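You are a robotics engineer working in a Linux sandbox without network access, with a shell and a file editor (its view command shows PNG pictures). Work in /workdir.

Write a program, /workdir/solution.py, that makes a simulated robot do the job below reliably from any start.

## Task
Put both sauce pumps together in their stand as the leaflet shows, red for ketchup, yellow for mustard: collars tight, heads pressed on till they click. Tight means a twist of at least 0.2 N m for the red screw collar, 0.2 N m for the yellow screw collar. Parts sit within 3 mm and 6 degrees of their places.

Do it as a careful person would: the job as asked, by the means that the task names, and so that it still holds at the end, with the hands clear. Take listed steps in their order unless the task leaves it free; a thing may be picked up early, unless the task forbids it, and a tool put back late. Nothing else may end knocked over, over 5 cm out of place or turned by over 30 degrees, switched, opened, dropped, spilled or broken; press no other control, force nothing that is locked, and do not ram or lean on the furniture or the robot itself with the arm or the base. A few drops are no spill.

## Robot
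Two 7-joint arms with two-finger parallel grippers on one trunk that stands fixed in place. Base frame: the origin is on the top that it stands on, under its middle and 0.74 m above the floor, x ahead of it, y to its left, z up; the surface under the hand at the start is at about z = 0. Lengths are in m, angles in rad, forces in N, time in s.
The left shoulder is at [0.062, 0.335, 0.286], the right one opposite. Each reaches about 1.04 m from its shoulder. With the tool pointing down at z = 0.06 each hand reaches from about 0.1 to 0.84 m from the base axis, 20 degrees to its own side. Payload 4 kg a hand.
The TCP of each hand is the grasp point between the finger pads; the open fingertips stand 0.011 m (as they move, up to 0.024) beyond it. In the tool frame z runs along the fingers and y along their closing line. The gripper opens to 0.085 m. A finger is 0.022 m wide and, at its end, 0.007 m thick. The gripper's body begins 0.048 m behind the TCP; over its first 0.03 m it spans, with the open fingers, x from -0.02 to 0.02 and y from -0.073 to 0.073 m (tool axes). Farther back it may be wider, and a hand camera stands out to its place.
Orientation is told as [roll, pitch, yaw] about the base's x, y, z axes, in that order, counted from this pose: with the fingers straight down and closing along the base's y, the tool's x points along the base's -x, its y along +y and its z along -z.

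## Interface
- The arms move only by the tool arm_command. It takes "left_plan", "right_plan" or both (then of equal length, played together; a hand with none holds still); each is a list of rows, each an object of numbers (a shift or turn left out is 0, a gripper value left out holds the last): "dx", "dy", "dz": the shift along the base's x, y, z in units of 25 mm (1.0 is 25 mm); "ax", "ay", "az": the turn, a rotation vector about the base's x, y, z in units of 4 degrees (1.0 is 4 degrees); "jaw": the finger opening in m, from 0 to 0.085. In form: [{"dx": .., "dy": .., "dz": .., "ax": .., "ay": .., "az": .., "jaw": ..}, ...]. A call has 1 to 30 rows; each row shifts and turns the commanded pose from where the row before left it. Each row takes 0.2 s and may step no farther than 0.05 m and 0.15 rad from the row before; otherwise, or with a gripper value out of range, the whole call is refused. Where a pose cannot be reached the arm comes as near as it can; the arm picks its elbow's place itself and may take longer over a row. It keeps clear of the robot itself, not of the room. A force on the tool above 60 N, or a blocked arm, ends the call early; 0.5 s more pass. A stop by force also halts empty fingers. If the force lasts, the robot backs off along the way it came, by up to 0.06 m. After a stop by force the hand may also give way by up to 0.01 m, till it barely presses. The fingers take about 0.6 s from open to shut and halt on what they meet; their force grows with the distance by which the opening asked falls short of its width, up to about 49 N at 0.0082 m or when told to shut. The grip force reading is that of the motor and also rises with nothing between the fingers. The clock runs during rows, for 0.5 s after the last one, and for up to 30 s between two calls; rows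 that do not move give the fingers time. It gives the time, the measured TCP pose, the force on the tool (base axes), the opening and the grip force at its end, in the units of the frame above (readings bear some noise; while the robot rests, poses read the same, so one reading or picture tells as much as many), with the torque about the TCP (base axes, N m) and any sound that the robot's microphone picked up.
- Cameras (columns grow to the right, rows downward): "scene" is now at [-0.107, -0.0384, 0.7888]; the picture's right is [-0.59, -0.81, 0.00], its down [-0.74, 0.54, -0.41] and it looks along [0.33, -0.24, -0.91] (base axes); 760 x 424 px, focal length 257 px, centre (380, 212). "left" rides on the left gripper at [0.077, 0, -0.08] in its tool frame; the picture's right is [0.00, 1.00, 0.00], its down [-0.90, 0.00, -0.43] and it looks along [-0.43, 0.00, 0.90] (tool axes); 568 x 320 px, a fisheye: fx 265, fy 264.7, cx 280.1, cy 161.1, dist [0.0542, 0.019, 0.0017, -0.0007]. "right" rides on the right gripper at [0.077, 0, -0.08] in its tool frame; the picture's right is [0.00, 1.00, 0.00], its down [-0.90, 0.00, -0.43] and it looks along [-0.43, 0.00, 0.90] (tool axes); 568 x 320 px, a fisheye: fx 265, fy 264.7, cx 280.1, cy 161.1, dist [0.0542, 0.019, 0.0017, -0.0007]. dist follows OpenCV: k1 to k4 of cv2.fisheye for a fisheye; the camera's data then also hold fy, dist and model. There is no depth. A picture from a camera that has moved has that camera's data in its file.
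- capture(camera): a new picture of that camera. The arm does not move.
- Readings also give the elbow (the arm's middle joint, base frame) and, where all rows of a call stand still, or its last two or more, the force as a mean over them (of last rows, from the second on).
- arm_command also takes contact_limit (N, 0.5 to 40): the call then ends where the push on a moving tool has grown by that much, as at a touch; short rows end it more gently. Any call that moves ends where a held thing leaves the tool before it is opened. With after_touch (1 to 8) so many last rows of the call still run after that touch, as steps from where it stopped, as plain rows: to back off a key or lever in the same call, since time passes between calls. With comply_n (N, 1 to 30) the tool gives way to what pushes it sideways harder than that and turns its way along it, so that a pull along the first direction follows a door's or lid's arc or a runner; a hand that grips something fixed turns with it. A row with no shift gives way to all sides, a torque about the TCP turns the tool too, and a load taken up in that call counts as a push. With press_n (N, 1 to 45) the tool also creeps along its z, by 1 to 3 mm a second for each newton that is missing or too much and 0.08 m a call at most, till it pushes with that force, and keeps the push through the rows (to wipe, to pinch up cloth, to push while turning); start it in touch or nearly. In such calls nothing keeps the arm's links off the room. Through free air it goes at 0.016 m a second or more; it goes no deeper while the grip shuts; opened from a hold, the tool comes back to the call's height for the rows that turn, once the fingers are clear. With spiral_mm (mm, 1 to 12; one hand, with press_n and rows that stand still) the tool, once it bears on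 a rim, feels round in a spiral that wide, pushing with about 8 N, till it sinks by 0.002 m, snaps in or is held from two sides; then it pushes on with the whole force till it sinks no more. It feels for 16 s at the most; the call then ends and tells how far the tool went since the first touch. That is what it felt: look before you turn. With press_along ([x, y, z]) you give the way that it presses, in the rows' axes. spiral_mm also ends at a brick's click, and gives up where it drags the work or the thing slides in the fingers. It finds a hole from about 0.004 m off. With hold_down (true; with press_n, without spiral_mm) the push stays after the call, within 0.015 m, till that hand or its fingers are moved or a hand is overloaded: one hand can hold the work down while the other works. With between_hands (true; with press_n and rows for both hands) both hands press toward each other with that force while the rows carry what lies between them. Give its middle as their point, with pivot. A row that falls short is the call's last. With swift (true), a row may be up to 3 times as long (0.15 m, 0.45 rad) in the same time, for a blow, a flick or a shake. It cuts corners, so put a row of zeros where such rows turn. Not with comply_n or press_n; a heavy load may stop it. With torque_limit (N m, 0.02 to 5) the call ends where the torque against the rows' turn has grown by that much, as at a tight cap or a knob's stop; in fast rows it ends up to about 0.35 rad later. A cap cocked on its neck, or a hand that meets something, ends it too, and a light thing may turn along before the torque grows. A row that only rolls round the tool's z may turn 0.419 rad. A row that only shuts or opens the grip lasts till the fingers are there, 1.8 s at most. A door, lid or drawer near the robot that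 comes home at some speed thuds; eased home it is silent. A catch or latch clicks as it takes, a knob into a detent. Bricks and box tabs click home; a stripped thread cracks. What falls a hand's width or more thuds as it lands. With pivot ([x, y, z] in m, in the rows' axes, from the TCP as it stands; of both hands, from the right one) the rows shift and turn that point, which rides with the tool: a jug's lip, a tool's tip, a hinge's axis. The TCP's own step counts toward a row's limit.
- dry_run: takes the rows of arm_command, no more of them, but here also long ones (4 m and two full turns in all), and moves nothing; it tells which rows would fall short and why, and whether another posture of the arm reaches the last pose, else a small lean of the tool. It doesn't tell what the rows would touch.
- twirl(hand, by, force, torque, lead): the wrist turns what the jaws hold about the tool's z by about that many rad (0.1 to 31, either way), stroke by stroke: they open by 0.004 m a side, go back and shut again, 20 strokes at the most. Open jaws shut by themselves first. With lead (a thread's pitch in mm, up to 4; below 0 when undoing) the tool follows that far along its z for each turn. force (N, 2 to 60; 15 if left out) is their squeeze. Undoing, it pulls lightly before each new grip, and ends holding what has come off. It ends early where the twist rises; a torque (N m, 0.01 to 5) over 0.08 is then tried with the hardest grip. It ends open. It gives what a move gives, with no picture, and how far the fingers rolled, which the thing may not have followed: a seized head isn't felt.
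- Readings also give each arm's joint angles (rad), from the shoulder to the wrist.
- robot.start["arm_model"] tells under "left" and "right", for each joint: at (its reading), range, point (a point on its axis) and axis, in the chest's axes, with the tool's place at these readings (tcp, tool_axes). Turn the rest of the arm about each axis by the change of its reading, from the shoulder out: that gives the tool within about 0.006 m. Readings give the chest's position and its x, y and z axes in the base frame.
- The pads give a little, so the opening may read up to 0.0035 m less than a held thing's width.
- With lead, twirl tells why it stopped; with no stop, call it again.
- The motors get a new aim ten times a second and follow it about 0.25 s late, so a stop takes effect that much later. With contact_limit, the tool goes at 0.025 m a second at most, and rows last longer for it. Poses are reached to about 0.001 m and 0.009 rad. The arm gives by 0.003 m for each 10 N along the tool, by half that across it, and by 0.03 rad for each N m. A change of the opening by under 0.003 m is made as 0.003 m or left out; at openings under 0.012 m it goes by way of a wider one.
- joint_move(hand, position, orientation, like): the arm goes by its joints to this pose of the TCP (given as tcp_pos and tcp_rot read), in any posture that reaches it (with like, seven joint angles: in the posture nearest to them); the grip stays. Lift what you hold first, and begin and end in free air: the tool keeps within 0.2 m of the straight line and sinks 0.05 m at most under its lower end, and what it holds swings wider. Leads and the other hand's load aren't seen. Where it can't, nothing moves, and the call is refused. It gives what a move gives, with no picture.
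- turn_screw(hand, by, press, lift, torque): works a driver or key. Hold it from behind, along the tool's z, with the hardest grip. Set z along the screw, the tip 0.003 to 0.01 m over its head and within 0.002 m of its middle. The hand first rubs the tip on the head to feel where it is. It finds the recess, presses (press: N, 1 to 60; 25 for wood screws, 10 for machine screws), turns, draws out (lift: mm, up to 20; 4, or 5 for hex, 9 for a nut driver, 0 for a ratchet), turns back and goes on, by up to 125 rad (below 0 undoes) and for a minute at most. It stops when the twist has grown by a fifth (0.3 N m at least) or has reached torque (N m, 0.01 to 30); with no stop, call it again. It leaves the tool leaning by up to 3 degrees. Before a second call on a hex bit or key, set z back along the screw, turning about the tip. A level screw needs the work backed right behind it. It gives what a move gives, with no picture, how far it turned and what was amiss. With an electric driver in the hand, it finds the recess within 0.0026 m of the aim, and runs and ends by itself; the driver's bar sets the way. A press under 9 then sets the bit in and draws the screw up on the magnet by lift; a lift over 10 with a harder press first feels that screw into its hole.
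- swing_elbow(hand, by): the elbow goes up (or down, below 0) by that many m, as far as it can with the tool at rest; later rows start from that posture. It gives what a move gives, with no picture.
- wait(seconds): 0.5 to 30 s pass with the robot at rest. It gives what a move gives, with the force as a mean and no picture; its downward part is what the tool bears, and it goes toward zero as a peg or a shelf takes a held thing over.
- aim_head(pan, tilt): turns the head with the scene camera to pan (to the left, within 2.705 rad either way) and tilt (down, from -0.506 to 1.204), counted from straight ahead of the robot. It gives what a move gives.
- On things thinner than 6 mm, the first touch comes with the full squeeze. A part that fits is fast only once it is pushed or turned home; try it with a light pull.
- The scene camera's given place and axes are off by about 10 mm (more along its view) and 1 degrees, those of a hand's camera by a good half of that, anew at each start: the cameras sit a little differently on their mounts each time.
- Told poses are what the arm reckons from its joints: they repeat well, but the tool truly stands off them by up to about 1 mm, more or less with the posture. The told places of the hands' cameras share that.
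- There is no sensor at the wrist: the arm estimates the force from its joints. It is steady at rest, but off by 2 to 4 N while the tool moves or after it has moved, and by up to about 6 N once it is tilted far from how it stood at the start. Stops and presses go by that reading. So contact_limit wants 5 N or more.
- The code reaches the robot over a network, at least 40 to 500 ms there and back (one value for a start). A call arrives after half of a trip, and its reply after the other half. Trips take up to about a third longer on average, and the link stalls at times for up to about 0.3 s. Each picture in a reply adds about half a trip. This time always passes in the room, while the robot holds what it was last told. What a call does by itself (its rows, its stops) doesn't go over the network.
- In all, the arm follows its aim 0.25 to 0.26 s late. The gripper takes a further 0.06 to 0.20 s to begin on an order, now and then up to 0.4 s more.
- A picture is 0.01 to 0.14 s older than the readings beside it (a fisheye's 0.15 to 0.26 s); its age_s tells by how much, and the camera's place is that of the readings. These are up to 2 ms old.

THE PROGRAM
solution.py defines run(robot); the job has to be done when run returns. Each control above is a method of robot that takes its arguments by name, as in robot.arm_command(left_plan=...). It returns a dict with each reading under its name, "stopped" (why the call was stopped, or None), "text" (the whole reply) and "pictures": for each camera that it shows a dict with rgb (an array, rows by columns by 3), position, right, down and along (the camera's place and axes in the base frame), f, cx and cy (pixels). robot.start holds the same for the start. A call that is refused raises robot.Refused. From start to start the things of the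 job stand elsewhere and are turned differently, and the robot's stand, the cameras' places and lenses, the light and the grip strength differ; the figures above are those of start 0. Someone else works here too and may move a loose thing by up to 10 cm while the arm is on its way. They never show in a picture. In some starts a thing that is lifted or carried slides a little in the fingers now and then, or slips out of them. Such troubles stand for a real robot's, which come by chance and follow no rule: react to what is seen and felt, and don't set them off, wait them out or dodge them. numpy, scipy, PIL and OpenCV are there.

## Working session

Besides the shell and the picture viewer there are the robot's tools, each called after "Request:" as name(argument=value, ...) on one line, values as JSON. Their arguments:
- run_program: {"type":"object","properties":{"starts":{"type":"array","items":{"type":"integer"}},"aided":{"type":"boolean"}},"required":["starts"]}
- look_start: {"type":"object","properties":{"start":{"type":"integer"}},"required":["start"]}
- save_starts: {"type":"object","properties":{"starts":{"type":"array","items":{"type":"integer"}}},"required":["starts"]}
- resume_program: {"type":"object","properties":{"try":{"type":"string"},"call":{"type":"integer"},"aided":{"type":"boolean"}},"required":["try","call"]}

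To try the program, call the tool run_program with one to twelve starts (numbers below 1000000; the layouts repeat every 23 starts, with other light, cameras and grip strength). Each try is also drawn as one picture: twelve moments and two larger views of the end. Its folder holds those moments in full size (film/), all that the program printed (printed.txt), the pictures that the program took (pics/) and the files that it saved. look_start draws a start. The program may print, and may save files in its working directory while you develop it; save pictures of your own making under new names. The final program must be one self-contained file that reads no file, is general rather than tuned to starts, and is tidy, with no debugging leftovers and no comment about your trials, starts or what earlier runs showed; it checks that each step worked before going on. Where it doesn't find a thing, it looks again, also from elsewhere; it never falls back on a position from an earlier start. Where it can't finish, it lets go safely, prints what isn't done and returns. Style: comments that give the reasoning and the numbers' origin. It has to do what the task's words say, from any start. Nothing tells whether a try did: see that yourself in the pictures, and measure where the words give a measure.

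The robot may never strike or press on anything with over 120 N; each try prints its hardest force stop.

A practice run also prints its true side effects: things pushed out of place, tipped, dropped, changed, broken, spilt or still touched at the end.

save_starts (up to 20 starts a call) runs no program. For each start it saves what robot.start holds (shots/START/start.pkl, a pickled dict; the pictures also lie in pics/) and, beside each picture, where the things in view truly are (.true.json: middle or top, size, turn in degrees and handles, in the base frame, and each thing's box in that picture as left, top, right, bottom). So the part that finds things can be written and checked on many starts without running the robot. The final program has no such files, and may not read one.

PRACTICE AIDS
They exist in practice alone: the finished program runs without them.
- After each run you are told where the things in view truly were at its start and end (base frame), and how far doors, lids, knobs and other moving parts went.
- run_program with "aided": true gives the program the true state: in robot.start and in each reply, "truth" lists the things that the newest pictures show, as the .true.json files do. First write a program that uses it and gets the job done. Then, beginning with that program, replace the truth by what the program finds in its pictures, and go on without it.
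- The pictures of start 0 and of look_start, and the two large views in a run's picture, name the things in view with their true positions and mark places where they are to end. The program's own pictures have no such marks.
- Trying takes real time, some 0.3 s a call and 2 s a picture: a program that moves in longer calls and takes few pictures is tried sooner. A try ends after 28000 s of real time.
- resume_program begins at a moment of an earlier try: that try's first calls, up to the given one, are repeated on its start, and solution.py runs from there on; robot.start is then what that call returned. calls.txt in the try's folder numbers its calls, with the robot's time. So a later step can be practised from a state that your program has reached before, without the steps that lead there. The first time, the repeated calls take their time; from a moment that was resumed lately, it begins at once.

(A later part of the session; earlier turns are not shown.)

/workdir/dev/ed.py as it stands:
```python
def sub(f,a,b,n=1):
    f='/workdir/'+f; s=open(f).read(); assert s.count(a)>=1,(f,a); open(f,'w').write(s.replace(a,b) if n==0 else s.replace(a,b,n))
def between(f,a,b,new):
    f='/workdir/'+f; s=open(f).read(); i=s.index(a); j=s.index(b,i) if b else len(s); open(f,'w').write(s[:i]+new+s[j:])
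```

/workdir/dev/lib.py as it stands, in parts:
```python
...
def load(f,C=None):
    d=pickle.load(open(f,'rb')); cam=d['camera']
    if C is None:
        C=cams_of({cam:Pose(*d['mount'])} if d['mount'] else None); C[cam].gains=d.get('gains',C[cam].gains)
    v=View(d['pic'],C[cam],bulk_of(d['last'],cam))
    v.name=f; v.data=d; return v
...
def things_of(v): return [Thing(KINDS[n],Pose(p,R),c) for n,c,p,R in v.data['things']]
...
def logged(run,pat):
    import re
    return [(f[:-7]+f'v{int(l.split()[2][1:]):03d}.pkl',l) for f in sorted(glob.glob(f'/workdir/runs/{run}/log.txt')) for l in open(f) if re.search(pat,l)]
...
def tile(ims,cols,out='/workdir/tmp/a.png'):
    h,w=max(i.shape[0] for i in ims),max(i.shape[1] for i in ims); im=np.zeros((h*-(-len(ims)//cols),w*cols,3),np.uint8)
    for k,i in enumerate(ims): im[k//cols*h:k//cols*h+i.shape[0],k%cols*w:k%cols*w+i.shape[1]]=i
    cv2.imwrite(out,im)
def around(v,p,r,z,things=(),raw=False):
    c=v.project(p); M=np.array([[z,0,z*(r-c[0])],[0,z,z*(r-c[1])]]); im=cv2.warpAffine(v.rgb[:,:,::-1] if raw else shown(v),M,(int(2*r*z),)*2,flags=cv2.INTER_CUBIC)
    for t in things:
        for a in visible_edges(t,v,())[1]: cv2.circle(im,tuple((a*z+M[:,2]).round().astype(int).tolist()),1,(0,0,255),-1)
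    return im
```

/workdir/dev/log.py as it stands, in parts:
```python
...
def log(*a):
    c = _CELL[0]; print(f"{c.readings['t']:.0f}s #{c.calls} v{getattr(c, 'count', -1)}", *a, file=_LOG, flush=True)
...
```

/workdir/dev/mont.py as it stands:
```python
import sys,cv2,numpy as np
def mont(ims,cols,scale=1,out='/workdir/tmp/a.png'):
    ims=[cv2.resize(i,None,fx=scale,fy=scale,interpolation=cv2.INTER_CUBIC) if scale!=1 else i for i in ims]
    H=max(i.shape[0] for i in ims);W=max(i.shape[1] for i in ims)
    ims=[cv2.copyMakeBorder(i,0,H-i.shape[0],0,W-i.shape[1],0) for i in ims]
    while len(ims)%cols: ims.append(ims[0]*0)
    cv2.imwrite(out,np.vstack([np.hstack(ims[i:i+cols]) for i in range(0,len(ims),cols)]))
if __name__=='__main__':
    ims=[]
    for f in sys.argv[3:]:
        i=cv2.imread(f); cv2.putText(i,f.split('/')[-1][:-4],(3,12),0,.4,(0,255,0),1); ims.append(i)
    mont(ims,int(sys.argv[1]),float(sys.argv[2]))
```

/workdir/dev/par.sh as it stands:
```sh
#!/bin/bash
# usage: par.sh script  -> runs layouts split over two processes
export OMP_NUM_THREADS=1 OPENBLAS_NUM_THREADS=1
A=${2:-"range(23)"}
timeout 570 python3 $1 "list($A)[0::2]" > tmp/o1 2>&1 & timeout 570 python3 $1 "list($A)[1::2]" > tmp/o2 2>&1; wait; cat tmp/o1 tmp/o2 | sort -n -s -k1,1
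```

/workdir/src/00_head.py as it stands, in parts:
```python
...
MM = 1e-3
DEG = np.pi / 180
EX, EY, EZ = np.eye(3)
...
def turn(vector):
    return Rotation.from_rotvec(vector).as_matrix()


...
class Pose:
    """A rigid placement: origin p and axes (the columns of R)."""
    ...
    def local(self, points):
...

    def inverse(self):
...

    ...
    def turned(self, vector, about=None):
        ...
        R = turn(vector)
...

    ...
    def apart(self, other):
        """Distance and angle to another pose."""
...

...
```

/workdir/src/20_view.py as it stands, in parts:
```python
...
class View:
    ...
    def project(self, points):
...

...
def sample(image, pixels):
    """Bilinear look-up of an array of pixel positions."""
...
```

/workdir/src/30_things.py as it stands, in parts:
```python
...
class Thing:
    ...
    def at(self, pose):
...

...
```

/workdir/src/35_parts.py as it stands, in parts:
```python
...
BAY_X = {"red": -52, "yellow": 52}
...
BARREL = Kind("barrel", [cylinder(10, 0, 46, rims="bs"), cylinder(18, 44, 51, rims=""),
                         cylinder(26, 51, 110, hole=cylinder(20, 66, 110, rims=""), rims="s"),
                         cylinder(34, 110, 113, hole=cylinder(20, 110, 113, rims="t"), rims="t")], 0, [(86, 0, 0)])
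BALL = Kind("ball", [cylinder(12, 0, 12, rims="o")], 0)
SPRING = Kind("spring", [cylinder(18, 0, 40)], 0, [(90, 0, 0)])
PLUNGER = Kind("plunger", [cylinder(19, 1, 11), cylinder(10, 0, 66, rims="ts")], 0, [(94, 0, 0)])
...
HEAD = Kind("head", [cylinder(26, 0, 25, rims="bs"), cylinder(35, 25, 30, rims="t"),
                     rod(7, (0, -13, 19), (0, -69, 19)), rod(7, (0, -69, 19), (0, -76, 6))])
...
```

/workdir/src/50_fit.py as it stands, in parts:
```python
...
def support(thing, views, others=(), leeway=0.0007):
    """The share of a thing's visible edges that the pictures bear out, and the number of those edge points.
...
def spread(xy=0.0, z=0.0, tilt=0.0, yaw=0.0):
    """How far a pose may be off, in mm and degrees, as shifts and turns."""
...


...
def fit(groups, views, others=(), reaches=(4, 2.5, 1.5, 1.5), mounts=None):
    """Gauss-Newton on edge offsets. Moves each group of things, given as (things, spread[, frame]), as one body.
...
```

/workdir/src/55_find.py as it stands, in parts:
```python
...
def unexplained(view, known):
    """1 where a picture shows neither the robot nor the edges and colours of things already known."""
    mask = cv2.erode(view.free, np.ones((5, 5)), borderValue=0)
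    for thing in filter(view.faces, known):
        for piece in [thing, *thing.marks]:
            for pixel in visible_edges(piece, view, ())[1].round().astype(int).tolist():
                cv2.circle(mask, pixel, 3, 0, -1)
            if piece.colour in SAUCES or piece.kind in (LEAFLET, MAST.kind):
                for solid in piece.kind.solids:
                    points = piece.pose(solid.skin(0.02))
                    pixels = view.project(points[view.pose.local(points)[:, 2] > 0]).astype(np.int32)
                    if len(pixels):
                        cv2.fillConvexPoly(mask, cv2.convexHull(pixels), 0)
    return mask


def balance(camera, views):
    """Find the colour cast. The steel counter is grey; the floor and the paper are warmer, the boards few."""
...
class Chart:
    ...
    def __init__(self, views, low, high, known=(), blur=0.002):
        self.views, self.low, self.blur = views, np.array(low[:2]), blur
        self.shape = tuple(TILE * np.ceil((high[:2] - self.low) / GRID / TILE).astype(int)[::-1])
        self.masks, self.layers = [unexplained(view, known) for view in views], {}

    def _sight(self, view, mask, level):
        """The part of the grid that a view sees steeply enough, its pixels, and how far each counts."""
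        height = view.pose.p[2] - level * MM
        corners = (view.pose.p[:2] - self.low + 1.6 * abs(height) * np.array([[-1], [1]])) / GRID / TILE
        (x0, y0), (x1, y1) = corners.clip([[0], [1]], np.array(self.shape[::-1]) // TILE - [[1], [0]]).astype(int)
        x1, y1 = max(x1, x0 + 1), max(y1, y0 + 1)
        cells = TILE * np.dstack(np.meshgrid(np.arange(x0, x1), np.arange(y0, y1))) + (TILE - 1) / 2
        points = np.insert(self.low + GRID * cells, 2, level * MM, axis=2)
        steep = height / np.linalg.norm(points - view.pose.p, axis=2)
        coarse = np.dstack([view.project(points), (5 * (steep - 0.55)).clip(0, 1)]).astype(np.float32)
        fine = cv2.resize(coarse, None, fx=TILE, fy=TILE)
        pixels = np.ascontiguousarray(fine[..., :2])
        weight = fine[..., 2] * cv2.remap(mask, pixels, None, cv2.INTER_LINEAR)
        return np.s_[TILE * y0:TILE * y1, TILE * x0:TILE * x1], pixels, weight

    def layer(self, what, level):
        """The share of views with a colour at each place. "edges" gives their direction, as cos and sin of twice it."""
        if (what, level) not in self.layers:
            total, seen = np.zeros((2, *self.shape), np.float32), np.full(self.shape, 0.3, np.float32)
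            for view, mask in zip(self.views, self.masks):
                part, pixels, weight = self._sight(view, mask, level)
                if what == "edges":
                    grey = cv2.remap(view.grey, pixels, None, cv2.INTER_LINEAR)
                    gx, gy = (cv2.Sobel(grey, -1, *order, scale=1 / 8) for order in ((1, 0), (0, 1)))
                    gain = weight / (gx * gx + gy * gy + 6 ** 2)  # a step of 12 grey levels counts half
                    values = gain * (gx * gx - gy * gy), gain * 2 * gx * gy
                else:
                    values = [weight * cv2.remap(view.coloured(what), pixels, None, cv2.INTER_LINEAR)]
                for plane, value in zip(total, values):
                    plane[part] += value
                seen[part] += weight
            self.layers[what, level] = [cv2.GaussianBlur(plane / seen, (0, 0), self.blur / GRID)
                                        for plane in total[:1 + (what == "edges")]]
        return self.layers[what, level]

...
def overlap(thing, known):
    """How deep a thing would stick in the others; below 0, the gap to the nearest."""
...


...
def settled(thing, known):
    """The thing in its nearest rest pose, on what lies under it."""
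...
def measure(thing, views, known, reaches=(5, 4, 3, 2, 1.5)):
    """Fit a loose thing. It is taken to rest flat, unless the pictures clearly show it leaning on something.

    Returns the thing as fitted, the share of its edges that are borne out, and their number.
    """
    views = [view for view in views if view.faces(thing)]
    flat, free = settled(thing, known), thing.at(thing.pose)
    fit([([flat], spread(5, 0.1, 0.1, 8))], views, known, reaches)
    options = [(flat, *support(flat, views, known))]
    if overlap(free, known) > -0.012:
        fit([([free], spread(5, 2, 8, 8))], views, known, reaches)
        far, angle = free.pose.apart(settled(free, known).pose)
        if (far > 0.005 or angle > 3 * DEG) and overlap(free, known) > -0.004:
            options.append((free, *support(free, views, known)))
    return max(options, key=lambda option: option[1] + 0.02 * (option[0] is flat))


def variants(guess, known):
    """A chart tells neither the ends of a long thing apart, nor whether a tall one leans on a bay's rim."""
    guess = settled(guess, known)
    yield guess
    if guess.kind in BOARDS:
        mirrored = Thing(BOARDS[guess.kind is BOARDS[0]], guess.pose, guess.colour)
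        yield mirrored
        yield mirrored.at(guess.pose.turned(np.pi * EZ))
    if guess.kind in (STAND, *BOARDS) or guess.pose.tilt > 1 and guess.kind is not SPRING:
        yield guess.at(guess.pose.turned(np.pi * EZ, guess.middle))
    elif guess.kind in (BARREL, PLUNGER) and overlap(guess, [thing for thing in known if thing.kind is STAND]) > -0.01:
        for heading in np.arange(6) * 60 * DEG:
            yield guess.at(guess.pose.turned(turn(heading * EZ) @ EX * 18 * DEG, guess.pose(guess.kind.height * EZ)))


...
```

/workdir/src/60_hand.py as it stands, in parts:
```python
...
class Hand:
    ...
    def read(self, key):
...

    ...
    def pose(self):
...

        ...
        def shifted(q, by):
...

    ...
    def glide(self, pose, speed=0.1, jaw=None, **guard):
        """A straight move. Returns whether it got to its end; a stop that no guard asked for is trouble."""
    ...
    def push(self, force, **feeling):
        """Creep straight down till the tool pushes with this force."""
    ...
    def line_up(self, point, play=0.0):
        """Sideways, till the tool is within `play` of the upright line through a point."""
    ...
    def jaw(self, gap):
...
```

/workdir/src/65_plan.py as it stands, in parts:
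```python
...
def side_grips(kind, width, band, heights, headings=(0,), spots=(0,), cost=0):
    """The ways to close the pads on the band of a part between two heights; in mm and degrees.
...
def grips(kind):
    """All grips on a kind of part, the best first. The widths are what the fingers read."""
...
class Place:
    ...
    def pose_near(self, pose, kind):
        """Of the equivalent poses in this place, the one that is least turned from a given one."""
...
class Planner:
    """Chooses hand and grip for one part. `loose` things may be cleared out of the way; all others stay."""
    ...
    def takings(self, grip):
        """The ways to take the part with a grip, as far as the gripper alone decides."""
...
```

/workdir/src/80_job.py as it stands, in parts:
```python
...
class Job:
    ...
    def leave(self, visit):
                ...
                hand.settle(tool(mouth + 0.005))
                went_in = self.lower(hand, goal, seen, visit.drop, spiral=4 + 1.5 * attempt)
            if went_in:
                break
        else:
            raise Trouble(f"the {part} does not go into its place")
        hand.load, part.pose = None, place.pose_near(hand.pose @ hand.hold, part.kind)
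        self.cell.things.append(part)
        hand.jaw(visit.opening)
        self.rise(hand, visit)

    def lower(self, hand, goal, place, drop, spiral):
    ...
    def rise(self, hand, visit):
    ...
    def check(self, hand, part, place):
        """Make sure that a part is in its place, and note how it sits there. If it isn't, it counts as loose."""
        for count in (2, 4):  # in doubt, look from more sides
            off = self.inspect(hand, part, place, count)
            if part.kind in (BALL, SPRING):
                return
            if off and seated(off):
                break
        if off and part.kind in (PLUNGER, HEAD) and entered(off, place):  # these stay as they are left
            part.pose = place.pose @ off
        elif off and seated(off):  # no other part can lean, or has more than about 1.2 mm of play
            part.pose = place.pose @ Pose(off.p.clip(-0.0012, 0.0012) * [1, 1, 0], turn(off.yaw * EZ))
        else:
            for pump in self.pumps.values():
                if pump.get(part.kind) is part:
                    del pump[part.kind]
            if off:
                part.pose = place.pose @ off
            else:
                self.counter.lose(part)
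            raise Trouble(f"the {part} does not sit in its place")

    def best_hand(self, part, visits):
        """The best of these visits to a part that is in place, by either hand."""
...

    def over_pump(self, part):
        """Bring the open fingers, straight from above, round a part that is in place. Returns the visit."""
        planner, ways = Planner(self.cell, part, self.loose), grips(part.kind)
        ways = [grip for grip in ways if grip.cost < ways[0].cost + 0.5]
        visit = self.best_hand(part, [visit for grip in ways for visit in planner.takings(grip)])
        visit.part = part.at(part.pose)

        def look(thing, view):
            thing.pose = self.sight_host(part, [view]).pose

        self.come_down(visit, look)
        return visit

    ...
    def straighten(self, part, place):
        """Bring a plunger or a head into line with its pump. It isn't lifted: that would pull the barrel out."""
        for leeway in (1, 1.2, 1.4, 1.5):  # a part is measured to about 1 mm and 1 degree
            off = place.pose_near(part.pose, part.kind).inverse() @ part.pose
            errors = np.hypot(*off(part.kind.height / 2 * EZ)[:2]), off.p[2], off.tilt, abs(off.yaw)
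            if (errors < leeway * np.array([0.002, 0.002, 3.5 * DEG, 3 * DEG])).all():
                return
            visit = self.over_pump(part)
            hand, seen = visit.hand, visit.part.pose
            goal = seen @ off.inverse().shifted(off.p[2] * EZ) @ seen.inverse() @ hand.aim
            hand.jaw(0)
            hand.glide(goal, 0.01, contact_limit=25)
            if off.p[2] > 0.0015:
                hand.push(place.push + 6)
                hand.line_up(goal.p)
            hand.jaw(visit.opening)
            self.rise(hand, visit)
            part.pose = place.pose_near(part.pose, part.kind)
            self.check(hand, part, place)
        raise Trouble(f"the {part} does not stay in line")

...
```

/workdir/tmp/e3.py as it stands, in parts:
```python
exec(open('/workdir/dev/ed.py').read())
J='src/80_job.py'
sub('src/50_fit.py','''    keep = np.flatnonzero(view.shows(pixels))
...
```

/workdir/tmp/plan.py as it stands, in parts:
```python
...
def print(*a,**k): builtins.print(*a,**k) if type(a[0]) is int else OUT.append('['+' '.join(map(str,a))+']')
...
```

```bash
cd /workdir && python - <<'E'
exec(open('dev/ed.py').read())
f='src/55_find.py'
between(f,"    flat, free = settled(thing, known), thing.at(thing.pose)","def variants",'''
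    def fitted(pose, slack):
        trial = thing.at(pose)
        fit([([trial], slack)], views, known, reaches)
        return trial, *support(trial, views, known)

    options = [fitted(settled(thing, known).pose, spread(5, 0.1, 0.1, 8))]
    flat, share, _ = options[0]
    if thing.kind is BARREL and flat.pose.tilt > 1 and share > 0.3:  # only its few end edges place it lengthwise
        options += [fitted(flat.pose.shifted(way * flat.pose.axis), spread(5, 0.1, 0.1, 8)) for way in (-0.005, 0.005)]
    best = max(options, key=lambda option: option[1])
    if overlap(thing, known) > -0.012:
        free, share, n = fitted(thing.pose.shifted(best[0].middle - flat.middle), spread(5, 2, 8, 8))
        far, angle = free.pose.apart(settled(free, known).pose)
        if (far > 0.005 or angle > 3 * DEG) and overlap(free, known) > -0.004 and share > best[1] + 0.02:
            return free, share, n
    return best


'''[1:].join(['\n','']))
sub(f,"""        yield guess.at(guess.pose.turned(np.pi * EZ, guess.middle))
""","""        yield guess.at(guess.pose.turned(np.pi * EZ, guess.middle))
        if guess.kind is BARREL:  # it may be its body alone that suits the chart
            yield guess.at(guess.pose.turned(np.pi * EZ, guess.pose(0.08 * EZ)))
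""")
E
sed -n '/^def measure/,/^def variants/p' src/55_find.py; python tmp/bar.py
```

```text
def measure(thing, views, known, reaches=(5, 4, 3, 2, 1.5)):
    """Fit a loose thing. It is taken to rest flat, unless the pictures clearly show it leaning on something.

    Returns the thing as fitted, the share of its edges that are borne out, and their number.
    """
    views = [view for view in views if view.faces(thing)]

    def fitted(pose, slack):
        trial = thing.at(pose)
        fit([([trial], slack)], views, known, reaches)
        return trial, *support(trial, views, known)

    options = [fitted(settled(thing, known).pose, spread(5, 0.1, 0.1, 8))]
    flat, share, _ = options[0]
    if thing.kind is BARREL and flat.pose.tilt > 1 and share > 0.3:  # only its few end edges place it lengthwise
        options += [fitted(flat.pose.shifted(way * flat.pose.axis), spread(5, 0.1, 0.1, 8)) for way in (-0.005, 0.005)]
    best = max(options, key=lambda option: option[1])
    if overlap(thing, known) > -0.012:
        free, share, n = fitted(thing.pose.shifted(best[0].middle - flat.middle), spread(5, 2, 8, 8))
        far, angle = free.pose.apart(settled(free, known).pose)
        if (far > 0.005 or angle > 3 * DEG) and overlap(free, known) > -0.004 and share > best[1] + 0.02:
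            return free, share, n
    return best


def variants(guess, known):
102 ['0.64 [ 833 -534   13] t86 d2', '0.44 [ 585 -140   19] t86 d466', '0.32 [1023 -458   13] t86 d205', '0.27 [ 991 -562   13] t86 d160', '0.23 [1072 -407   13] t86 d270', '0.22 [1038 -475   13] t86 d213']
105 ['0.59 [287 -85  23] t86 d0', '0.58 [539 -19  57] t0 d262', '0.32 [ -24 -111   13] t86 d312', '0.22 [843 -43  13] t86 d558', '0.17 [ 35 -93  56] t0 d254', '0.17 [ 69 -81  56] t0 d221']
```

```bash
cd /workdir && cp src/55_find.py tmp/55_before.py && python - <<'E'
exec(open('dev/ed.py').read())
f='src/55_find.py'
sub(f,'''    """1 where a picture shows neither the robot nor the edges and colours of things already known."""
''','''    """A copy of a view in which the edges and colours of things already known are masked, like the robot."""
''')
sub(f,"""                        cv2.fillConvexPoly(mask, cv2.convexHull(pixels), 0)
    return mask
""","""                        cv2.fillConvexPoly(mask, cv2.convexHull(pixels), 0)
    view = copy.copy(view)
    view.free = mask
    return view
""")
sub(f,"""        self.views, self.low, self.blur = views, np.array(low[:2]), blur
""","""        self.views, self.layers = [unexplained(view, known) for view in views], {}
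        self.low, self.blur = np.array(low[:2]), blur
""")
sub(f,"""        self.masks, self.layers = [unexplained(view, known) for view in views], {}
""","")
sub(f,"def _sight(self, view, mask, level):","def _sight(self, view, level):")
sub(f,"cv2.remap(mask, pixels","cv2.remap(view.free, pixels")
sub(f,"""            for view, mask in zip(self.views, self.masks):
                part, pixels, weight = self._sight(view, mask, level)
""","""            for view in self.views:
                part, pixels, weight = self._sight(view, level)
""")
E
python tmp/bar.py;  time dev/par.sh tmp/det.py 2>&1 | sort -n | sed 's/ lid [0-9/]*//g; s/ hea [0-9/]*//g; s/ col [0-9/]*//g; s/ boa [0-9]* [0-9]*//'
```

```text
102 ['0.63 [ 833 -534   13] t86 d2', '0.32 [1023 -458   13] t86 d205', '0.27 [ 991 -562   13] t86 d160', '0.23 [1072 -407   13] t86 d270', '0.22 [1038 -475   13] t86 d213', '0.15 [ 875 -562   13] t86 d50']
105 ['0.60 [539 -19  57] t0 d263', '0.59 [287 -85  23] t86 d0', '0.35 [  -9 -106   13] t86 d297', '0.17 [ 35 -93  57] t0 d254', '0.17 [ 69 -81  56] t0 d221', '0.16 [846 -45  11] t83 d561']
0  lea 37!(10,0v0)/5 sta 77 jar 83 77/35 bar 81 73/19 plu 79/8 plu 80/11 spr 68 52/8 54s
1  lea 68 sta 65/15 jar 71 69/21 bar 74 70/40 plu 70 plu 75/10 spr 51 44/14 49s
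2  lea 53 sta 72 jar 71 70/26 bar 73 63/35 plu 66 plu 72/14 spr 38 28/13 40s
3  lea 60 sta 76 jar 81 78/36 bar 79 77/25 plu 81 plu 82 spr 53 51/17 44s
4  lea 61 sta 77 jar 77 74/30 bar 83 76/18 plu 75 plu 76/0 spr 41!(1,7v0) 39/12 41s
5  lea 46!(9,0v0) sta 71 jar 72 70/25 bar 81 80/37 plu 69/8 plu 73/15 spr 40 35/17 47s
6  lea 57 sta 73/11 jar 78 71/27 bar 80 73/38 plu 66 plu 76/15 spr 47 45/13 41s
7  lea 46 sta 69 jar 76 73/26 bar 71 70/34 plu 60 plu 69/15 spr 42 35/17 44s
8  lea 60 sta 72 jar 66 47/29 bar 78 77/32 plu 66 plu 62 spr 42 42/11 38s
9  lea 46 sta 66 jar 65 65/28 bar 77 62/36 plu 67 plu 72/13 spr 45 35/15 45s
10  lea 51 sta 67/6 jar 77 74/24 bar 79 73/9 plu 53 plu 76/1 spr 48 41/17 52s
11  lea 43 sta 73 jar 77 75/31 bar 77 77/37 plu 69 plu 71/16 spr 50 33/27 43s
12  lea 52 sta 67 jar 67 61/32 bar 78 73/33 plu 71 plu 83 spr 62 42/14 44s
13  lea 43/9 sta 70 jar 73 68/32 bar 67 63/16!(3,13v20)/5 plu 76 plu 71 spr 46 33/14 50s
14  lea 50 sta 68 jar 79 76/26 bar 83 77/20 plu 68 plu 79/16 spr 42 42/10 49s
15  lea 55 sta 67 jar 74 70/24 bar 74 68/36 plu 68 plu 76/13 spr 38 37/17 41s
16  lea 44 sta 67/14 jar 63 56/25 bar 76 74/27 plu 69 plu 74/13 spr 45 26/11 45s
17  lea 64 sta 77 jar 81 80/30 bar 77 76/38 plu 73 plu 82/14 spr 42 34/15 40s
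18  lea 50 sta 74 jar 79 79/24 bar 80 74/38 plu 73 plu 78/16 spr 48 38/16 40s
19  lea 46 sta 69 jar 72 61/30 bar 82 80/31!(2,10v18)/0 plu 69 plu 73/17 spr 38 33/16 42s
20  lea 55/7 sta 78 jar 84 71/36 bar 88 80/31 plu 74/6 plu 79 spr 48 41/20 42s
21  lea 49 sta 69/7 jar 71 66/28 bar 71 69/38 plu 65 plu 78/15 spr 43 38/15 37s
22  lea 65 sta 66 jar 75 75/26 bar 75 74/31 plu 70/0 plu 77 spr 45 42/10 38s
real	8m47.469s
user	16m44.330s
sys	0m1.543s
```

```bash
cd /workdir && ls runs/018_start92 | grep -v "^v[0-9]" ; ls runs/018_start92/film | head -20; tail -c 1500 runs/018_start92/printed.txt; grep -A32 "===== red head" runs/018_start107/log.txt | cut -d' ' -f2- | cut -c1-170
```

```text
calls.txt
film
film.png
log.txt
pics
printed.txt
solution.py
00_0s.png
01_39s.png
02_77s.png
03_147s.png
04_223s.png
05_369s.png
06_583s.png
07_802s.png
08_1045s.png
09_1257s.png
10_1484s.png
11_1672s.png
yellow jar: the jar does not go into its place
yellow jar: the jar does not go into its place
yellow jar: the yellow head is not where it was
red pump: done
yellow pump: done
#758 v164 ===== red head cpu 113
#758 v164  take red head right [712 -56 15] lean 15 cost 1 grip 2 open 56
#761 v165   review red head True 0.94/78 moved [0.3 -0.2 0.0] err[0.1 -0.4 0.0] tilt 0.0/0 yaw -179.7/-180.0
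#764 v166   review red head True 0.90/79 moved [-0.5 0.3 0.0] err[-0.4 -0.1 0.0] tilt 0.0/0 yaw -179.9/-180.0
#768 v167   review red head True 0.86/62 moved [-0.3 -0.1 0.0] err[-0.7 -0.3 0.0] tilt 0.0/0 yaw -179.0/-180.0
#776 v168   load 0.78/37 moved [-1.0 1.0 0.0] [0.0 0.6 -2.2] err[-0.6 -0.1 -0.4] tilt 0.7/1 yaw -176.8/-178.0
#776 v168  taken, gap [35.3]
#776 v168  leave red head at red plunger [533 -107 163] lean 15 drop 0
#780 v169   load 0.63/37 moved [-0.9 0.8 0.0] [0.0 0.4 -1.9] err[-1.2 1.5 -1.0] tilt 0.5/1 yaw 136.8/134.0
#780 v169   host red plunger 0.27/23 moved [-0.2 -0.1 0.2] 0.3 err[2.0 -0.3 0.1] tilt 0.2/1
#783 v170   load 0.69/40 moved [-0.3 -0.1 0.3] [-0.0 0.8 0.4] err[-0.8 1.4 -0.7] tilt 0.7/1 yaw 134.6/132.0
#783 v170   host red plunger 0.33/8 moved [0.0 -0.2 0.1] 0.3 err[2.4 -0.4 0.1] tilt 0.2/1
#785 v170     arm_command {'contact_limit': 7} STOP  changed by as much as was asked HEARD None [-3.6 0.8 5.0]
#786 v170    push 16 F[-3.6 0.8 5.0] M[-0.16 -0.45 0.32] moved [0.1 0.6 -2.1] F [-3.4 0.8 13.2]
#787 v170     arm_command {'press_n': 16, 'press_along': [0, 0, -1], 'spiral_mm': 4.0} STOP again, or is held from two sides HEARD None [-2.5 1.2 3.6]
#787 v170    push 16 spiral_mm F[-3.4 0.8 13.2] M[-0.28 -0.14 0.21] moved [-1.0 0.2 -5.2] F [-2.5 1.2 3.6]
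#788 v170     arm_command {'press_n': 27, 'press_along': [0, 0, -1]} STOP None HEARD snap [-4.9 -0.6 19.9]
#788 v170    push 27 F[-2.5 1.2 3.6] M[-0.13 -0.07 0.18] moved [1.1 0.3 -3.8] F [-4.9 -0.6 19.9]
#789 v170   lower True from [-0.2 -0.1 17.3][-0.2 0.2 0.2] M[-0.20 -0.13 0.17] to [-0.5 1.0 0.2] F [-3.9 0.8 19.1]
#799 v172   inspect red head [1.5 0.5 0.6][-3.4 1.5 -2.8] err[-0.5 -0.4 0.3] tilt 3.7/4 yaw 132.1/133.0
#799 v172  over_pump red head
#803 v173   host red head 0.81/86 moved [0.1 -0.3 0.1] 0.4 err[-0.6 -0.5 0.4] tilt 3.7/4 yaw 132.5/133.0
#807 v174   host red head 0.69/72 moved [0.0 -0.3 0.1] 0.5 err[-0.6 -0.6 0.4] tilt 3.7/4 yaw 132.6/133.0
#820 v176   inspect red head [1.8 1.8 0.4][-0.2 0.8 -1.5] err[1.7 -0.1 -1.6] tilt 0.8/3 yaw 133.5/136.0
#820 v176  over_pump red head
#824 v177   host red head 0.56/86 moved [-1.0 -0.6 -0.1] 0.1 err[0.7 -0.7 -1.6] tilt 0.8/3 yaw 133.5/136.0
#828 v178   host red head 0.52/72 moved [-1.0 -0.6 -0.1] 0.1 err[0.7 -0.7 -1.5] tilt 0.9/3 yaw 133.5/136.0
#841 v180   inspect red head [1.6 0.9 0.3][0.1 1.1 -0.8] err[1.2 -0.3 -1.8] tilt 1.1/3 yaw 134.1/137.0
#843 v180 ===== yellow head cpu 140
#843 v180  take yellow head right [268 333 15] lean 15 cost 1 grip 2 open 56
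#847 v181   review yellow head True 0.94/86 moved [-0.4 0.0 0.0] err[0.2 0.3 0.0] tilt 0.0/0 yaw 42.8/43.0
#850 v182   review yellow head True 0.75/102 moved [0.1 -0.0 0.0] err[0.3 0.2 0.0] tilt 0.0/0 yaw 43.2/43.0
#854 v183   review yellow head True 0.69/103 moved [-0.2 0.3 -0.0] err[0.2 0.5 0.0] tilt 0.0/0 yaw 43.1/43.0
```

```bash
cd /workdir && cat > tmp/heads.py <<'E'
exec(open('dev/lib.py').read())
import re
ST=pickle.load(open('tmp/stands.pkl','rb'))
for f in sorted(glob.glob(f'runs/{sys.argv[1]}_*/log.txt')):
    d=f[:-7]; n=int(d.split('start')[1][:-1]); S=Pose(*ST[n%23]); S=Pose.flat(*np.round(S.p[:2],2),0,round(S.yaw/DEG/45)*45*DEG); out=''; on=False
    for l in open(f):
        if '=====' in l:
            if out: print(n,out)
            on='head' in l; out=l.split()[4][0] if on else ''; c=l.split()[4]
        if not on: continue
        if ' leave ' in l: out+=' L'+l.split('lean ')[1].split()[0]
        if 'snap' in l and 'HEARD' in l: out+=' snap'
        if 'pressed' in l: out+=' P'
        if 'over_pump' in l: out+=' S'
        m=re.search(r' v(\d+)   inspect \w+ head \[(.*?)\]\[(.*?)\]',l)
        if m:
            D=pickle.load(open(d+f'v{int(m[1]):03d}.pkl','rb')); t=[t for t in D['truth'] or [] if t['name']==c+' pump head']
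            if t:
                t=t[0]; e=S.local(t['centre'])*1000-[BAY_X[c],-30.5,178]; p=[t for t in D['truth'] if t['name']==c+' plunger']
                out+=f" ({' '.join(f'{x:.1f}' for x in e)} t{t['tilt']} y{(t['yaw']-S.yaw/DEG+180)%360-180:.0f}"+(f" pl{p[0]['tilt']}" if p else '')+f" est{' '.join(f'{float(x):.0f}' for x in m[3].split())})"
    if out: print(n,out)
E
python tmp/heads.py 018
```

```text
101 r L15 (1.8 2.9 6.0 t4 y0 pl2 est-3 0 -0) (1.8 2.9 6.0 t4 y0 pl2 est-3 0 0) snap P (3.2 4.3 3.0 t4 y0 pl0 est-4 0 -0) S (3.9 5.0 2.0 t3 y0 pl0 est-2 0 -0)
101 y L0 (3.9 0.1 0.0 t7 y0 pl1 est6 1 0) (3.9 0.1 0.0 t7 y0 pl1 est6 2 1) snap P (3.9 1.5 -2.0 t5 y0 pl0 est4 2 1) S (3.9 1.5 -1.0 t2 y0 pl0 est2 1 1)
102 r L0 snap (3.2 2.9 2.0 t3 y0 pl0 est-2 -0 -0)
104 r L0 snap (0.0 0.5 1.0 t3 y1 pl0 est-2 -0 2)
104 y L0 snap (0.0 -0.5 0.0 t3 y0 pl0 est0 2 -0)
107 r L15 snap (2.5 3.6 2.0 t4 y-2 pl0 est-3 2 -3) S (4.6 5.8 2.0 t3 y1 pl0 est-0 1 -2) S (4.6 4.3 2.0 t3 y2 pl0 est0 1 -1)
107 y L19 snap (3.2 6.5 3.0 t4 y0 pl0 est-3 -1 0) S (3.2 6.5 2.0 t2 y0 pl0 est-1 -0 -0)
108 r L18 (3.9 5.0 3.0 t4 y1 pl1 est2 0 -1) (3.9 5.0 3.0 t4 y1 pl1 est4 0 2) snap P (3.9 3.6 -2.0 t4 y1 pl0 est4 -0 2) S (1.8 2.9 -1.0 t2 y-1 pl0 est2 -0 -0)
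108 y L0 (3.2 3.6 5.0 t1 y0 pl0 est-0 -0 0) (3.2 3.6 5.0 t1 y0 pl0 est-1 -1 1) snap P (3.9 4.3 2.0 t3 y0 pl0 est-3 -0 0)
110 r L0 snap (1.8 4.3 0.0 t2 y-1 pl0 est0 1 -2)
110 y L0 (3.2 3.6 2.0 t1 y2 pl2 est1 -0 2) snap P (5.3 2.9 -1.0 t3 y3 pl0 est2 1 3)
114 r L0 snap (5.3 3.6 2.0 t4 y0 pl0 est-4 2 1) S (5.3 5.0 2.0 t3 y0 pl0 est-3 1 0)
114 y L15 (2.4 1.5 5.0 t2 y-1 pl1 est-1 -0 0) (2.4 1.5 5.0 t2 y-1 pl1 est-2 -0 -0) snap P (3.2 3.6 2.0 t4 y-1 pl0 est-3 0 -0)
92 r L0 snap (-0.0 0.5 1.0 t1 y2 pl0 est-0 -2 2)
92 y L15 (2.0 1.5 3.0 t3 y0 pl3 est2 -2 0) (2.0 1.5 3.0 t3 y0 pl3 est2 -2 0) snap P (-0.0 -0.5 -1.0 t4 y0 pl0 est3 -4 0) (-0.0 -0.5 -1.0 t4 y0 pl0 est2 -4 0) S (-2.0 -1.5 -1.0 t2 y-1 pl0 est2 -1 -0)
93 r L0 (1.8 2.9 5.0 t2 y0 pl1 est-1 0 1) (1.8 2.9 5.0 t2 y0 pl1 est-1 -0 0) snap P (3.2 4.3 2.0 t3 y0 pl0 est-3 0 0)
93 y L0 snap (4.6 2.2 0.0 t1 y2 pl0 est0 0 3)
97 r L0 snap (3.2 4.3 1.0 t2 y0 pl0 est-0 -0 -0)
97 y L0 snap (3.9 4.3 1.0 t1 y1 pl0 est-0 0 1)
```

```bash
cd /workdir && cat > dev/final.py <<'E'
# final errors of all parts against the stand, from the last truths of aided runs
exec(open('dev/lib.py').read())
ST=pickle.load(open('tmp/stands.pkl','rb'))
def stand_of(n):
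    p,R=ST[n%23]; same=[q for q,_ in ST.values() if np.linalg.norm(q-p)<.004]
    return Pose.flat(*np.mean(same,0)[:2],0,round(Pose(p,R).yaw/DEG/45)*45*DEG)
Z={'sauce jar':56,'jar lid':112.5,'pump barrel':70.5,'valve ball':73,'pump spring':89,'plunger':142,'screw collar':125,'pump head':178}
if __name__=='__main__':
  for d in sorted(glob.glob(f'runs/{sys.argv[1]}_*/')):
    n=int(d.split('start')[1][:-1]); S=stand_of(n); last={}
    for f in sorted(glob.glob(d+'v???.pkl'))[-40:]:
        for t in pickle.load(open(f,'rb'))['truth'] or []:
            k=[k for k in Z if t['name'].endswith(k)]
            q=S.local(t['centre'])*1000
            if k and abs(abs(q[0])-52)<12 and abs(q[1])<40: last[q[0]>0,k[0]]=(q-[np.sign(q[0])*52,-30.5*(k[0]=='pump head'),Z[k[0]]],t['tilt'],(t['yaw']-S.yaw/DEG+90)%180-90)
    for s in (False,True):
        print(n,'ry'[s],' '.join(f"{k.split()[-1][:3]}({e[0]:.1f} {e[1]:.1f} {e[2]:.0f}"+(f' t{t}' if t else '')+(f' y{y:.0f}' if k=='pump head' else '')+')' for k in ('sauce jar','jar lid','plunger','screw collar','pump head') if (s,k) in last for e,t,y in [last[s,k]]))
E
python dev/final.py 018; python - <<'E'
import pickle,numpy as np
ST=pickle.load(open('/workdir/tmp/stands.pkl','rb'))
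print({L:np.round(ST[L][0][:2]*1000,1).tolist() for L in (0,1,2,3,4,5,8,12,13,14,20)})
E
```

```text
101 r jar(0.7 2.2 0) lid(0.7 2.2 -0) plu(1.5 2.9 0) col(0.7 2.2 0) hea(1.5 2.3 2 t3 y0)
101 y jar(2.1 0.1 0) lid(1.4 -0.6 -0) plu(1.4 -0.6 0) col(1.4 -0.6 0) hea(1.4 -1.2 -1 t2 y0)
102 r jar(0.7 0.8 0) lid(0.0 0.1 -0) plu(1.5 0.1 0) col(0.0 0.1 0) hea(0.7 0.2 2 t3 y0)
102 y jar(-0.0 0.8 0) lid(0.7 0.1 -0)
104 r jar(-0.4 2.4 0) lid(-0.4 2.4 -0) plu(-0.4 2.4 0) col(-0.4 2.4 0) hea(-0.4 1.9 1 t3 y1)
104 y jar(-0.4 0.4 0) lid(-0.4 0.4 -0) plu(-0.4 1.4 0) col(-0.4 0.4 0) hea(-0.4 0.9 0 t3 y0)
105 r jar(-1.2 0.0 0) lid(-1.2 0.0 -0)
105 y jar(-2.2 -1.0 0) lid(-2.2 -1.0 -0)
107 r jar(0.7 0.8 0) lid(0.7 0.8 -0) plu(0.7 0.8 0) col(0.7 0.8 0) hea(2.2 1.6 2 t3 y2)
107 y jar(0.7 2.9 0) lid(0.7 2.9 -0) plu(0.7 2.9 0) col(0.7 2.9 0) hea(0.7 3.7 2 t2 y0)
108 r jar(0.0 1.5 0) lid(0.0 1.5 -0) plu(-0.7 0.8 0) col(0.0 1.5 0) hea(-0.7 0.2 -1 t2 y-1)
108 y jar(0.7 1.5 0) lid(0.7 1.5 -0) plu(0.7 1.5 0) col(0.7 1.5 0) hea(1.4 1.6 2 t3 y0)
110 r jar(0.0 1.5 0) lid(0.0 1.5 -0) plu(0.0 1.5 0) col(0.0 1.5 0) hea(-0.7 1.6 0 t2 y-1)
110 y jar(-0.0 0.8 0) lid(-0.0 0.8 -0) plu(0.7 0.1 0) col(-0.0 0.8 0) hea(2.8 0.2 -1 t3 y3)
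112 r jar(1.7 -0.5 0) lid(1.7 -0.5 -0)
112 y jar(0.7 -0.5 0)
114 r jar(1.5 1.5 0) lid(1.5 1.5 -0) plu(2.2 2.2 0) col(1.5 1.5 0) hea(2.9 2.3 2 t3 y0)
114 y jar(2.1 0.1 0) lid(1.4 -0.6 -0) plu(1.4 -0.6 0) col(1.4 -0.6 0) hea(0.7 0.9 2 t4 y-1)
92 r jar(-1.2 0.3 0) lid(-1.2 0.3 -0) plu(-1.2 0.3 0) col(-1.2 0.3 0) hea(-1.2 -0.2 1 t1 y2)
92 y jar(-2.2 -0.7 0) lid(-2.2 -1.7 -0) plu(-2.2 -1.7 0) col(-2.2 -1.7 0) hea(-3.2 -2.2 -1 t2 y-1)
93 r jar(0.0 1.5 0) lid(0.0 1.5 -0) plu(0.7 2.2 0) col(0.0 1.5 0) hea(0.7 1.6 2 t3 y0)
93 y jar(0.7 0.1 0) lid(0.7 0.1 -0) plu(0.7 0.1 0) col(0.7 0.1 0) hea(2.1 -0.5 0 t1 y2)
97 r jar(0.7 2.2 0) lid(0.7 2.2 -0) plu(0.7 2.2 0) col(0.7 2.2 0) hea(0.7 1.6 1 t2 y0)
97 y jar(0.7 1.5 0) lid(0.7 1.5 -0) plu(0.7 1.5 0) col(0.7 1.5 0) hea(1.4 1.6 1 t1 y1)
{0: [551.2, -149.3], 1: [496.8, -69.3], 2: [496.5, -70.5], 3: [451.1, 50.2], 4: [496.1, -70.2], 5: [496.0, -71.0], 8: [551.4, 149.5], 12: [451.4, -49.6], 13: [451.2, -149.0], 14: [426.0, 0.1], 20: [550.0, 149.5]}
```

```bash
cd /workdir && python - <<'E'
exec(open('dev/ed.py').read())
between('dev/final.py',"    p,R=ST[n%23]","Z={",'''    p,R=ST[n%23]; yaw=round(Pose(p,R).yaw/DEG/45)*45*DEG; T=turn(yaw*EZ)
    return Pose(T@(np.round(p@T/.05)*.05*[1,1,0]),T)
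''')
E
python dev/final.py 018 | sed 's/ lid([^)]*)//; s/ col([^)]*)//'
```

```text
101 r jar(0.2 0.9 0) plu(0.9 1.6 0) hea(0.9 1.0 2 t3 y0)
101 y jar(1.5 -1.2 0) plu(0.8 -1.9 0) hea(0.8 -2.5 -1 t2 y0)
102 r jar(0.2 -0.5 0) plu(0.9 -1.2 0) hea(0.2 -1.1 2 t3 y0)
102 y jar(-0.6 -0.5 0)
104 r jar(0.0 1.0 0) plu(0.0 1.0 0) hea(0.0 0.5 1 t3 y1)
104 y jar(0.0 -1.0 0) plu(0.0 0.0 0) hea(0.0 -0.5 0 t3 y0)
105 r jar(0.0 1.0 0)
105 y jar(-1.0 0.0 0)
107 r jar(0.2 -0.5 0) plu(0.2 -0.5 0) hea(1.6 0.3 2 t3 y2)
107 y jar(0.1 1.6 0) plu(0.1 1.6 0) hea(0.1 2.4 2 t2 y0)
108 r jar(-0.5 0.2 0) plu(-1.3 -0.5 0) hea(-1.3 -1.1 -1 t2 y-1)
108 y jar(0.1 0.2 0) plu(0.1 0.2 0) hea(0.8 0.3 2 t3 y0)
110 r jar(-0.5 0.2 0) plu(-0.5 0.2 0) hea(-1.3 0.3 0 t2 y-1)
110 y jar(-0.6 -0.5 0) plu(0.1 -1.2 0) hea(2.2 -1.1 -1 t3 y3)
112 r jar(1.0 -0.0 0)
112 y jar(0.0 -0.0 0)
114 r jar(0.9 0.2 0) plu(1.6 0.9 0) hea(2.3 1.0 2 t3 y0)
114 y jar(1.5 -1.2 0) plu(0.8 -1.9 0) hea(0.1 -0.4 2 t4 y-1)
92 r jar(-0.0 1.0 0) plu(-0.0 1.0 0) hea(-0.0 0.5 1 t1 y2)
92 y jar(-1.0 0.0 0) plu(-1.0 -1.0 0) hea(-2.0 -1.5 -1 t2 y-1)
93 r jar(-0.5 0.2 0) plu(0.2 0.9 0) hea(0.2 0.3 2 t3 y0)
93 y jar(0.1 -1.2 0) plu(0.1 -1.2 0) hea(1.5 -1.8 0 t1 y2)
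97 r jar(0.2 0.9 0) plu(0.2 0.9 0) hea(0.2 0.3 1 t2 y0)
97 y jar(0.1 0.2 0) plu(0.1 0.2 0) hea(0.8 0.3 1 t1 y1)
```

```bash
cd /workdir && cat > tmp/hd.py <<'E'
exec(open('dev/lib.py').read())
ims=[]
for n in (175,176,179,180):
    v=load(f'runs/018_start107/v{n:03d}.pkl'); T=things_of(v); h=[t for t in T if t.kind is HEAD and t.colour=='red'][0]
    ims.append(around(v,h.middle,60,2.5,[h]))
tile(ims,4)
E
python tmp/hd.py
```

```text
(no output)
```

View /workdir/tmp/a.png

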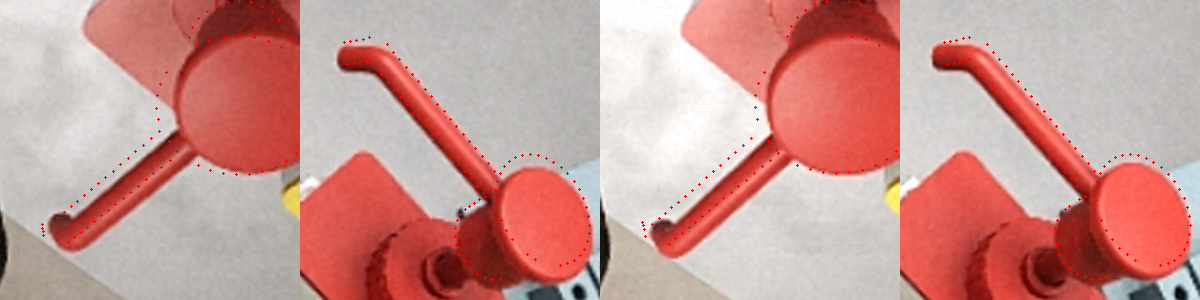

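```bash
cd /workdir && python - <<'E'
exec(open('dev/ed.py').read())
f='src/80_job.py'
sub(f,"""        for count in (2, 4):  # in doubt, look from more sides
""","""        for count in (4,) if part.kind is HEAD else (2, 4):  # in doubt, and at a spout, look from all sides
""")
sub(f,'''    def over_pump(self, part):
        """Bring the open fingers, straight from above, round a part that is in place. Returns the visit."""
        planner, ways = Planner(self.cell, part, self.loose), grips(part.kind)
        ways = [grip for grip in ways if grip.cost < ways[0].cost + 0.5]
        visit = self.best_hand(part, [visit for grip in ways for visit in planner.takings(grip)])
''','''    def over_pump(self, part):
        """Bring the open fingers, straight from above, round a part that is in place. Returns the visit."""
        planner = Planner(self.cell, part, self.loose)
        # A head swings between the pads when held by its cap; its spout is a lever.
        ways = list(side_grips(HEAD, 7, (16, 22), (11,), (90,), (-52,))) if part.kind is HEAD else grips(part.kind)
        best = min(grip.cost for grip in ways)
        visit = self.best_hand(part, [visit for grip in ways if grip.cost < best + 0.5 for visit in planner.takings(grip)])
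''')
between(f,"        for leeway in (1, 1.2, 1.4, 1.5):","            hand.jaw(visit.opening)\n            self.rise(hand, visit)\n            part.pose = place.pose_near",'''        for leeway in (1, 1.2, 1.4, 1.5):  # a part is measured to about 1 mm and 1 degree
            off = place.pose_near(part.pose, part.kind).inverse() @ part.pose
            high = off.p[2] / 0.002 if part.kind is PLUNGER else 0
            spout = np.arccos(off.R[1, 1].clip(-1, 1)) if part.kind is HEAD else 0  # 1.7 degrees are 2 mm at its tip
            if max(high, off.tilt / (3.5 * DEG), spout / (1.7 * DEG)) < leeway:
                return
            visit = self.over_pump(part)
            hand, seen = visit.hand, visit.part.pose
            goal = seen @ Pose(R=off.R.T) @ seen.inverse() @ hand.aim
            hand.jaw(0)
            hand.glide(goal, 0.005, contact_limit=25)
            if high > 0.75:
                hand.push(place.push + 6)
                hand.line_up(goal.p)
''')
E
cat > tmp/bore.py <<'E'
exec(open('dev/lib.py').read())
B={}
for f,l in logged('018_*','bore '):
    v=load(f); k=l.split()[-1]; bs=[t for t in things_of(v) if t.kind is BARREL]
    b=min(bs,key=lambda t:np.linalg.norm((t.pose.p-v.pose.p)[:2])); B.setdefault(k,[]).append((v,b))
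if __name__=='__main__':
    ims=[]
    for k in ('empty','ball','spring'):
        ims+=[around(v,b.pose(.113*EZ),24,2.2,raw=True) for v,b in B[k][::2][:10]]
    tile(ims,10); print({k:len(x) for k,x in B.items()})
E
python tmp/bore.py
```

```text
{'empty': 20, 'ball': 19, 'spring': 19}
```

View /workdir/tmp/a.png

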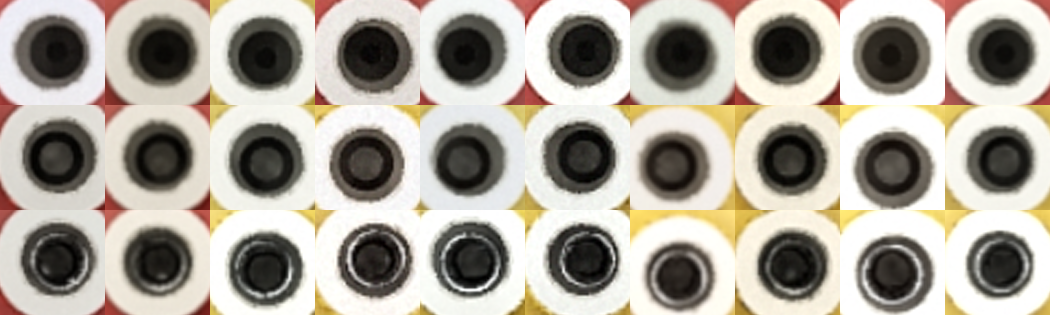

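```bash
cd /workdir && cat > tmp/bore2.py <<'E'
__name__='x'
exec(open('tmp/bore.py').read())
def ring(v,b,r,z):
    a=np.arange(36)*10*DEG; return sample(v.grey,v.project(b.pose(np.c_[r*np.cos(a),r*np.sin(a),np.full(36,z)]*MM)))
for k in B:
    F=[]
    for v,b in B[k]:
        T=things_of(v); oth=[t for t in T if t.kind not in (BARREL,BALL,SPRING)]
        b=b.at(b.pose); fit([([b],spread(1.5,.1,.1,.1))],[v],oth,(5,3,2,1.5))
        ball=np.median([ring(v,b,r,75) for r in (1,2,3)])/np.median(ring(v,b,7.5,68))
        P=np.array([ring(v,b,r,108) for r in np.arange(5,11,.25)])
        ridge=(P-np.maximum(np.minimum.accumulate(P),np.minimum.accumulate(P[::-1])[::-1])).max(0)
        top=np.median(ring(v,b,13,113))
        F.append((ball,np.mean(ridge),np.percentile(ridge,75),np.mean(ring(v,b,8,108))/top,np.median(ring(v,b,8,108))/np.median(ring(v,b,9.2,108))))
    F=np.array(F); print(k); print(np.sort(F,0).T.round(2)[:,[0,1,2,9,-3,-2,-1]])
E
python tmp/bore2.py
```

```text
empty
[[0.39 0.4  0.41 0.47 0.59 0.59 0.78]
 [0.01 0.03 0.07 0.46 1.08 1.37 1.59]
 [0.   0.   0.08 0.58 1.96 2.01 2.23]
 [0.23 0.24 0.25 0.27 0.37 0.4  0.41]
 [0.72 0.73 0.73 0.82 0.88 0.88 0.92]]
ball
[[2.75 2.81 3.05 4.15 6.7  7.33 7.54]
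 [0.   0.   0.01 0.27 1.16 1.21 1.25]
 [0.   0.   0.   0.   1.5  1.67 2.44]
 [0.2  0.21 0.22 0.26 0.33 0.34 0.38]
 [0.69 0.72 0.74 0.81 0.86 0.87 0.92]]
spring
[[ 0.54  0.61  0.61  0.73  0.98  0.99  1.27]
 [15.17 27.17 29.93 48.01 63.39 67.32 69.31]
 [24.4  40.98 44.78 66.5  88.42 90.08 98.14]
 [ 0.28  0.29  0.31  0.39  0.49  0.5   0.52]
 [ 0.82  0.9   0.96  1.2   1.41  1.46  1.5 ]]
```

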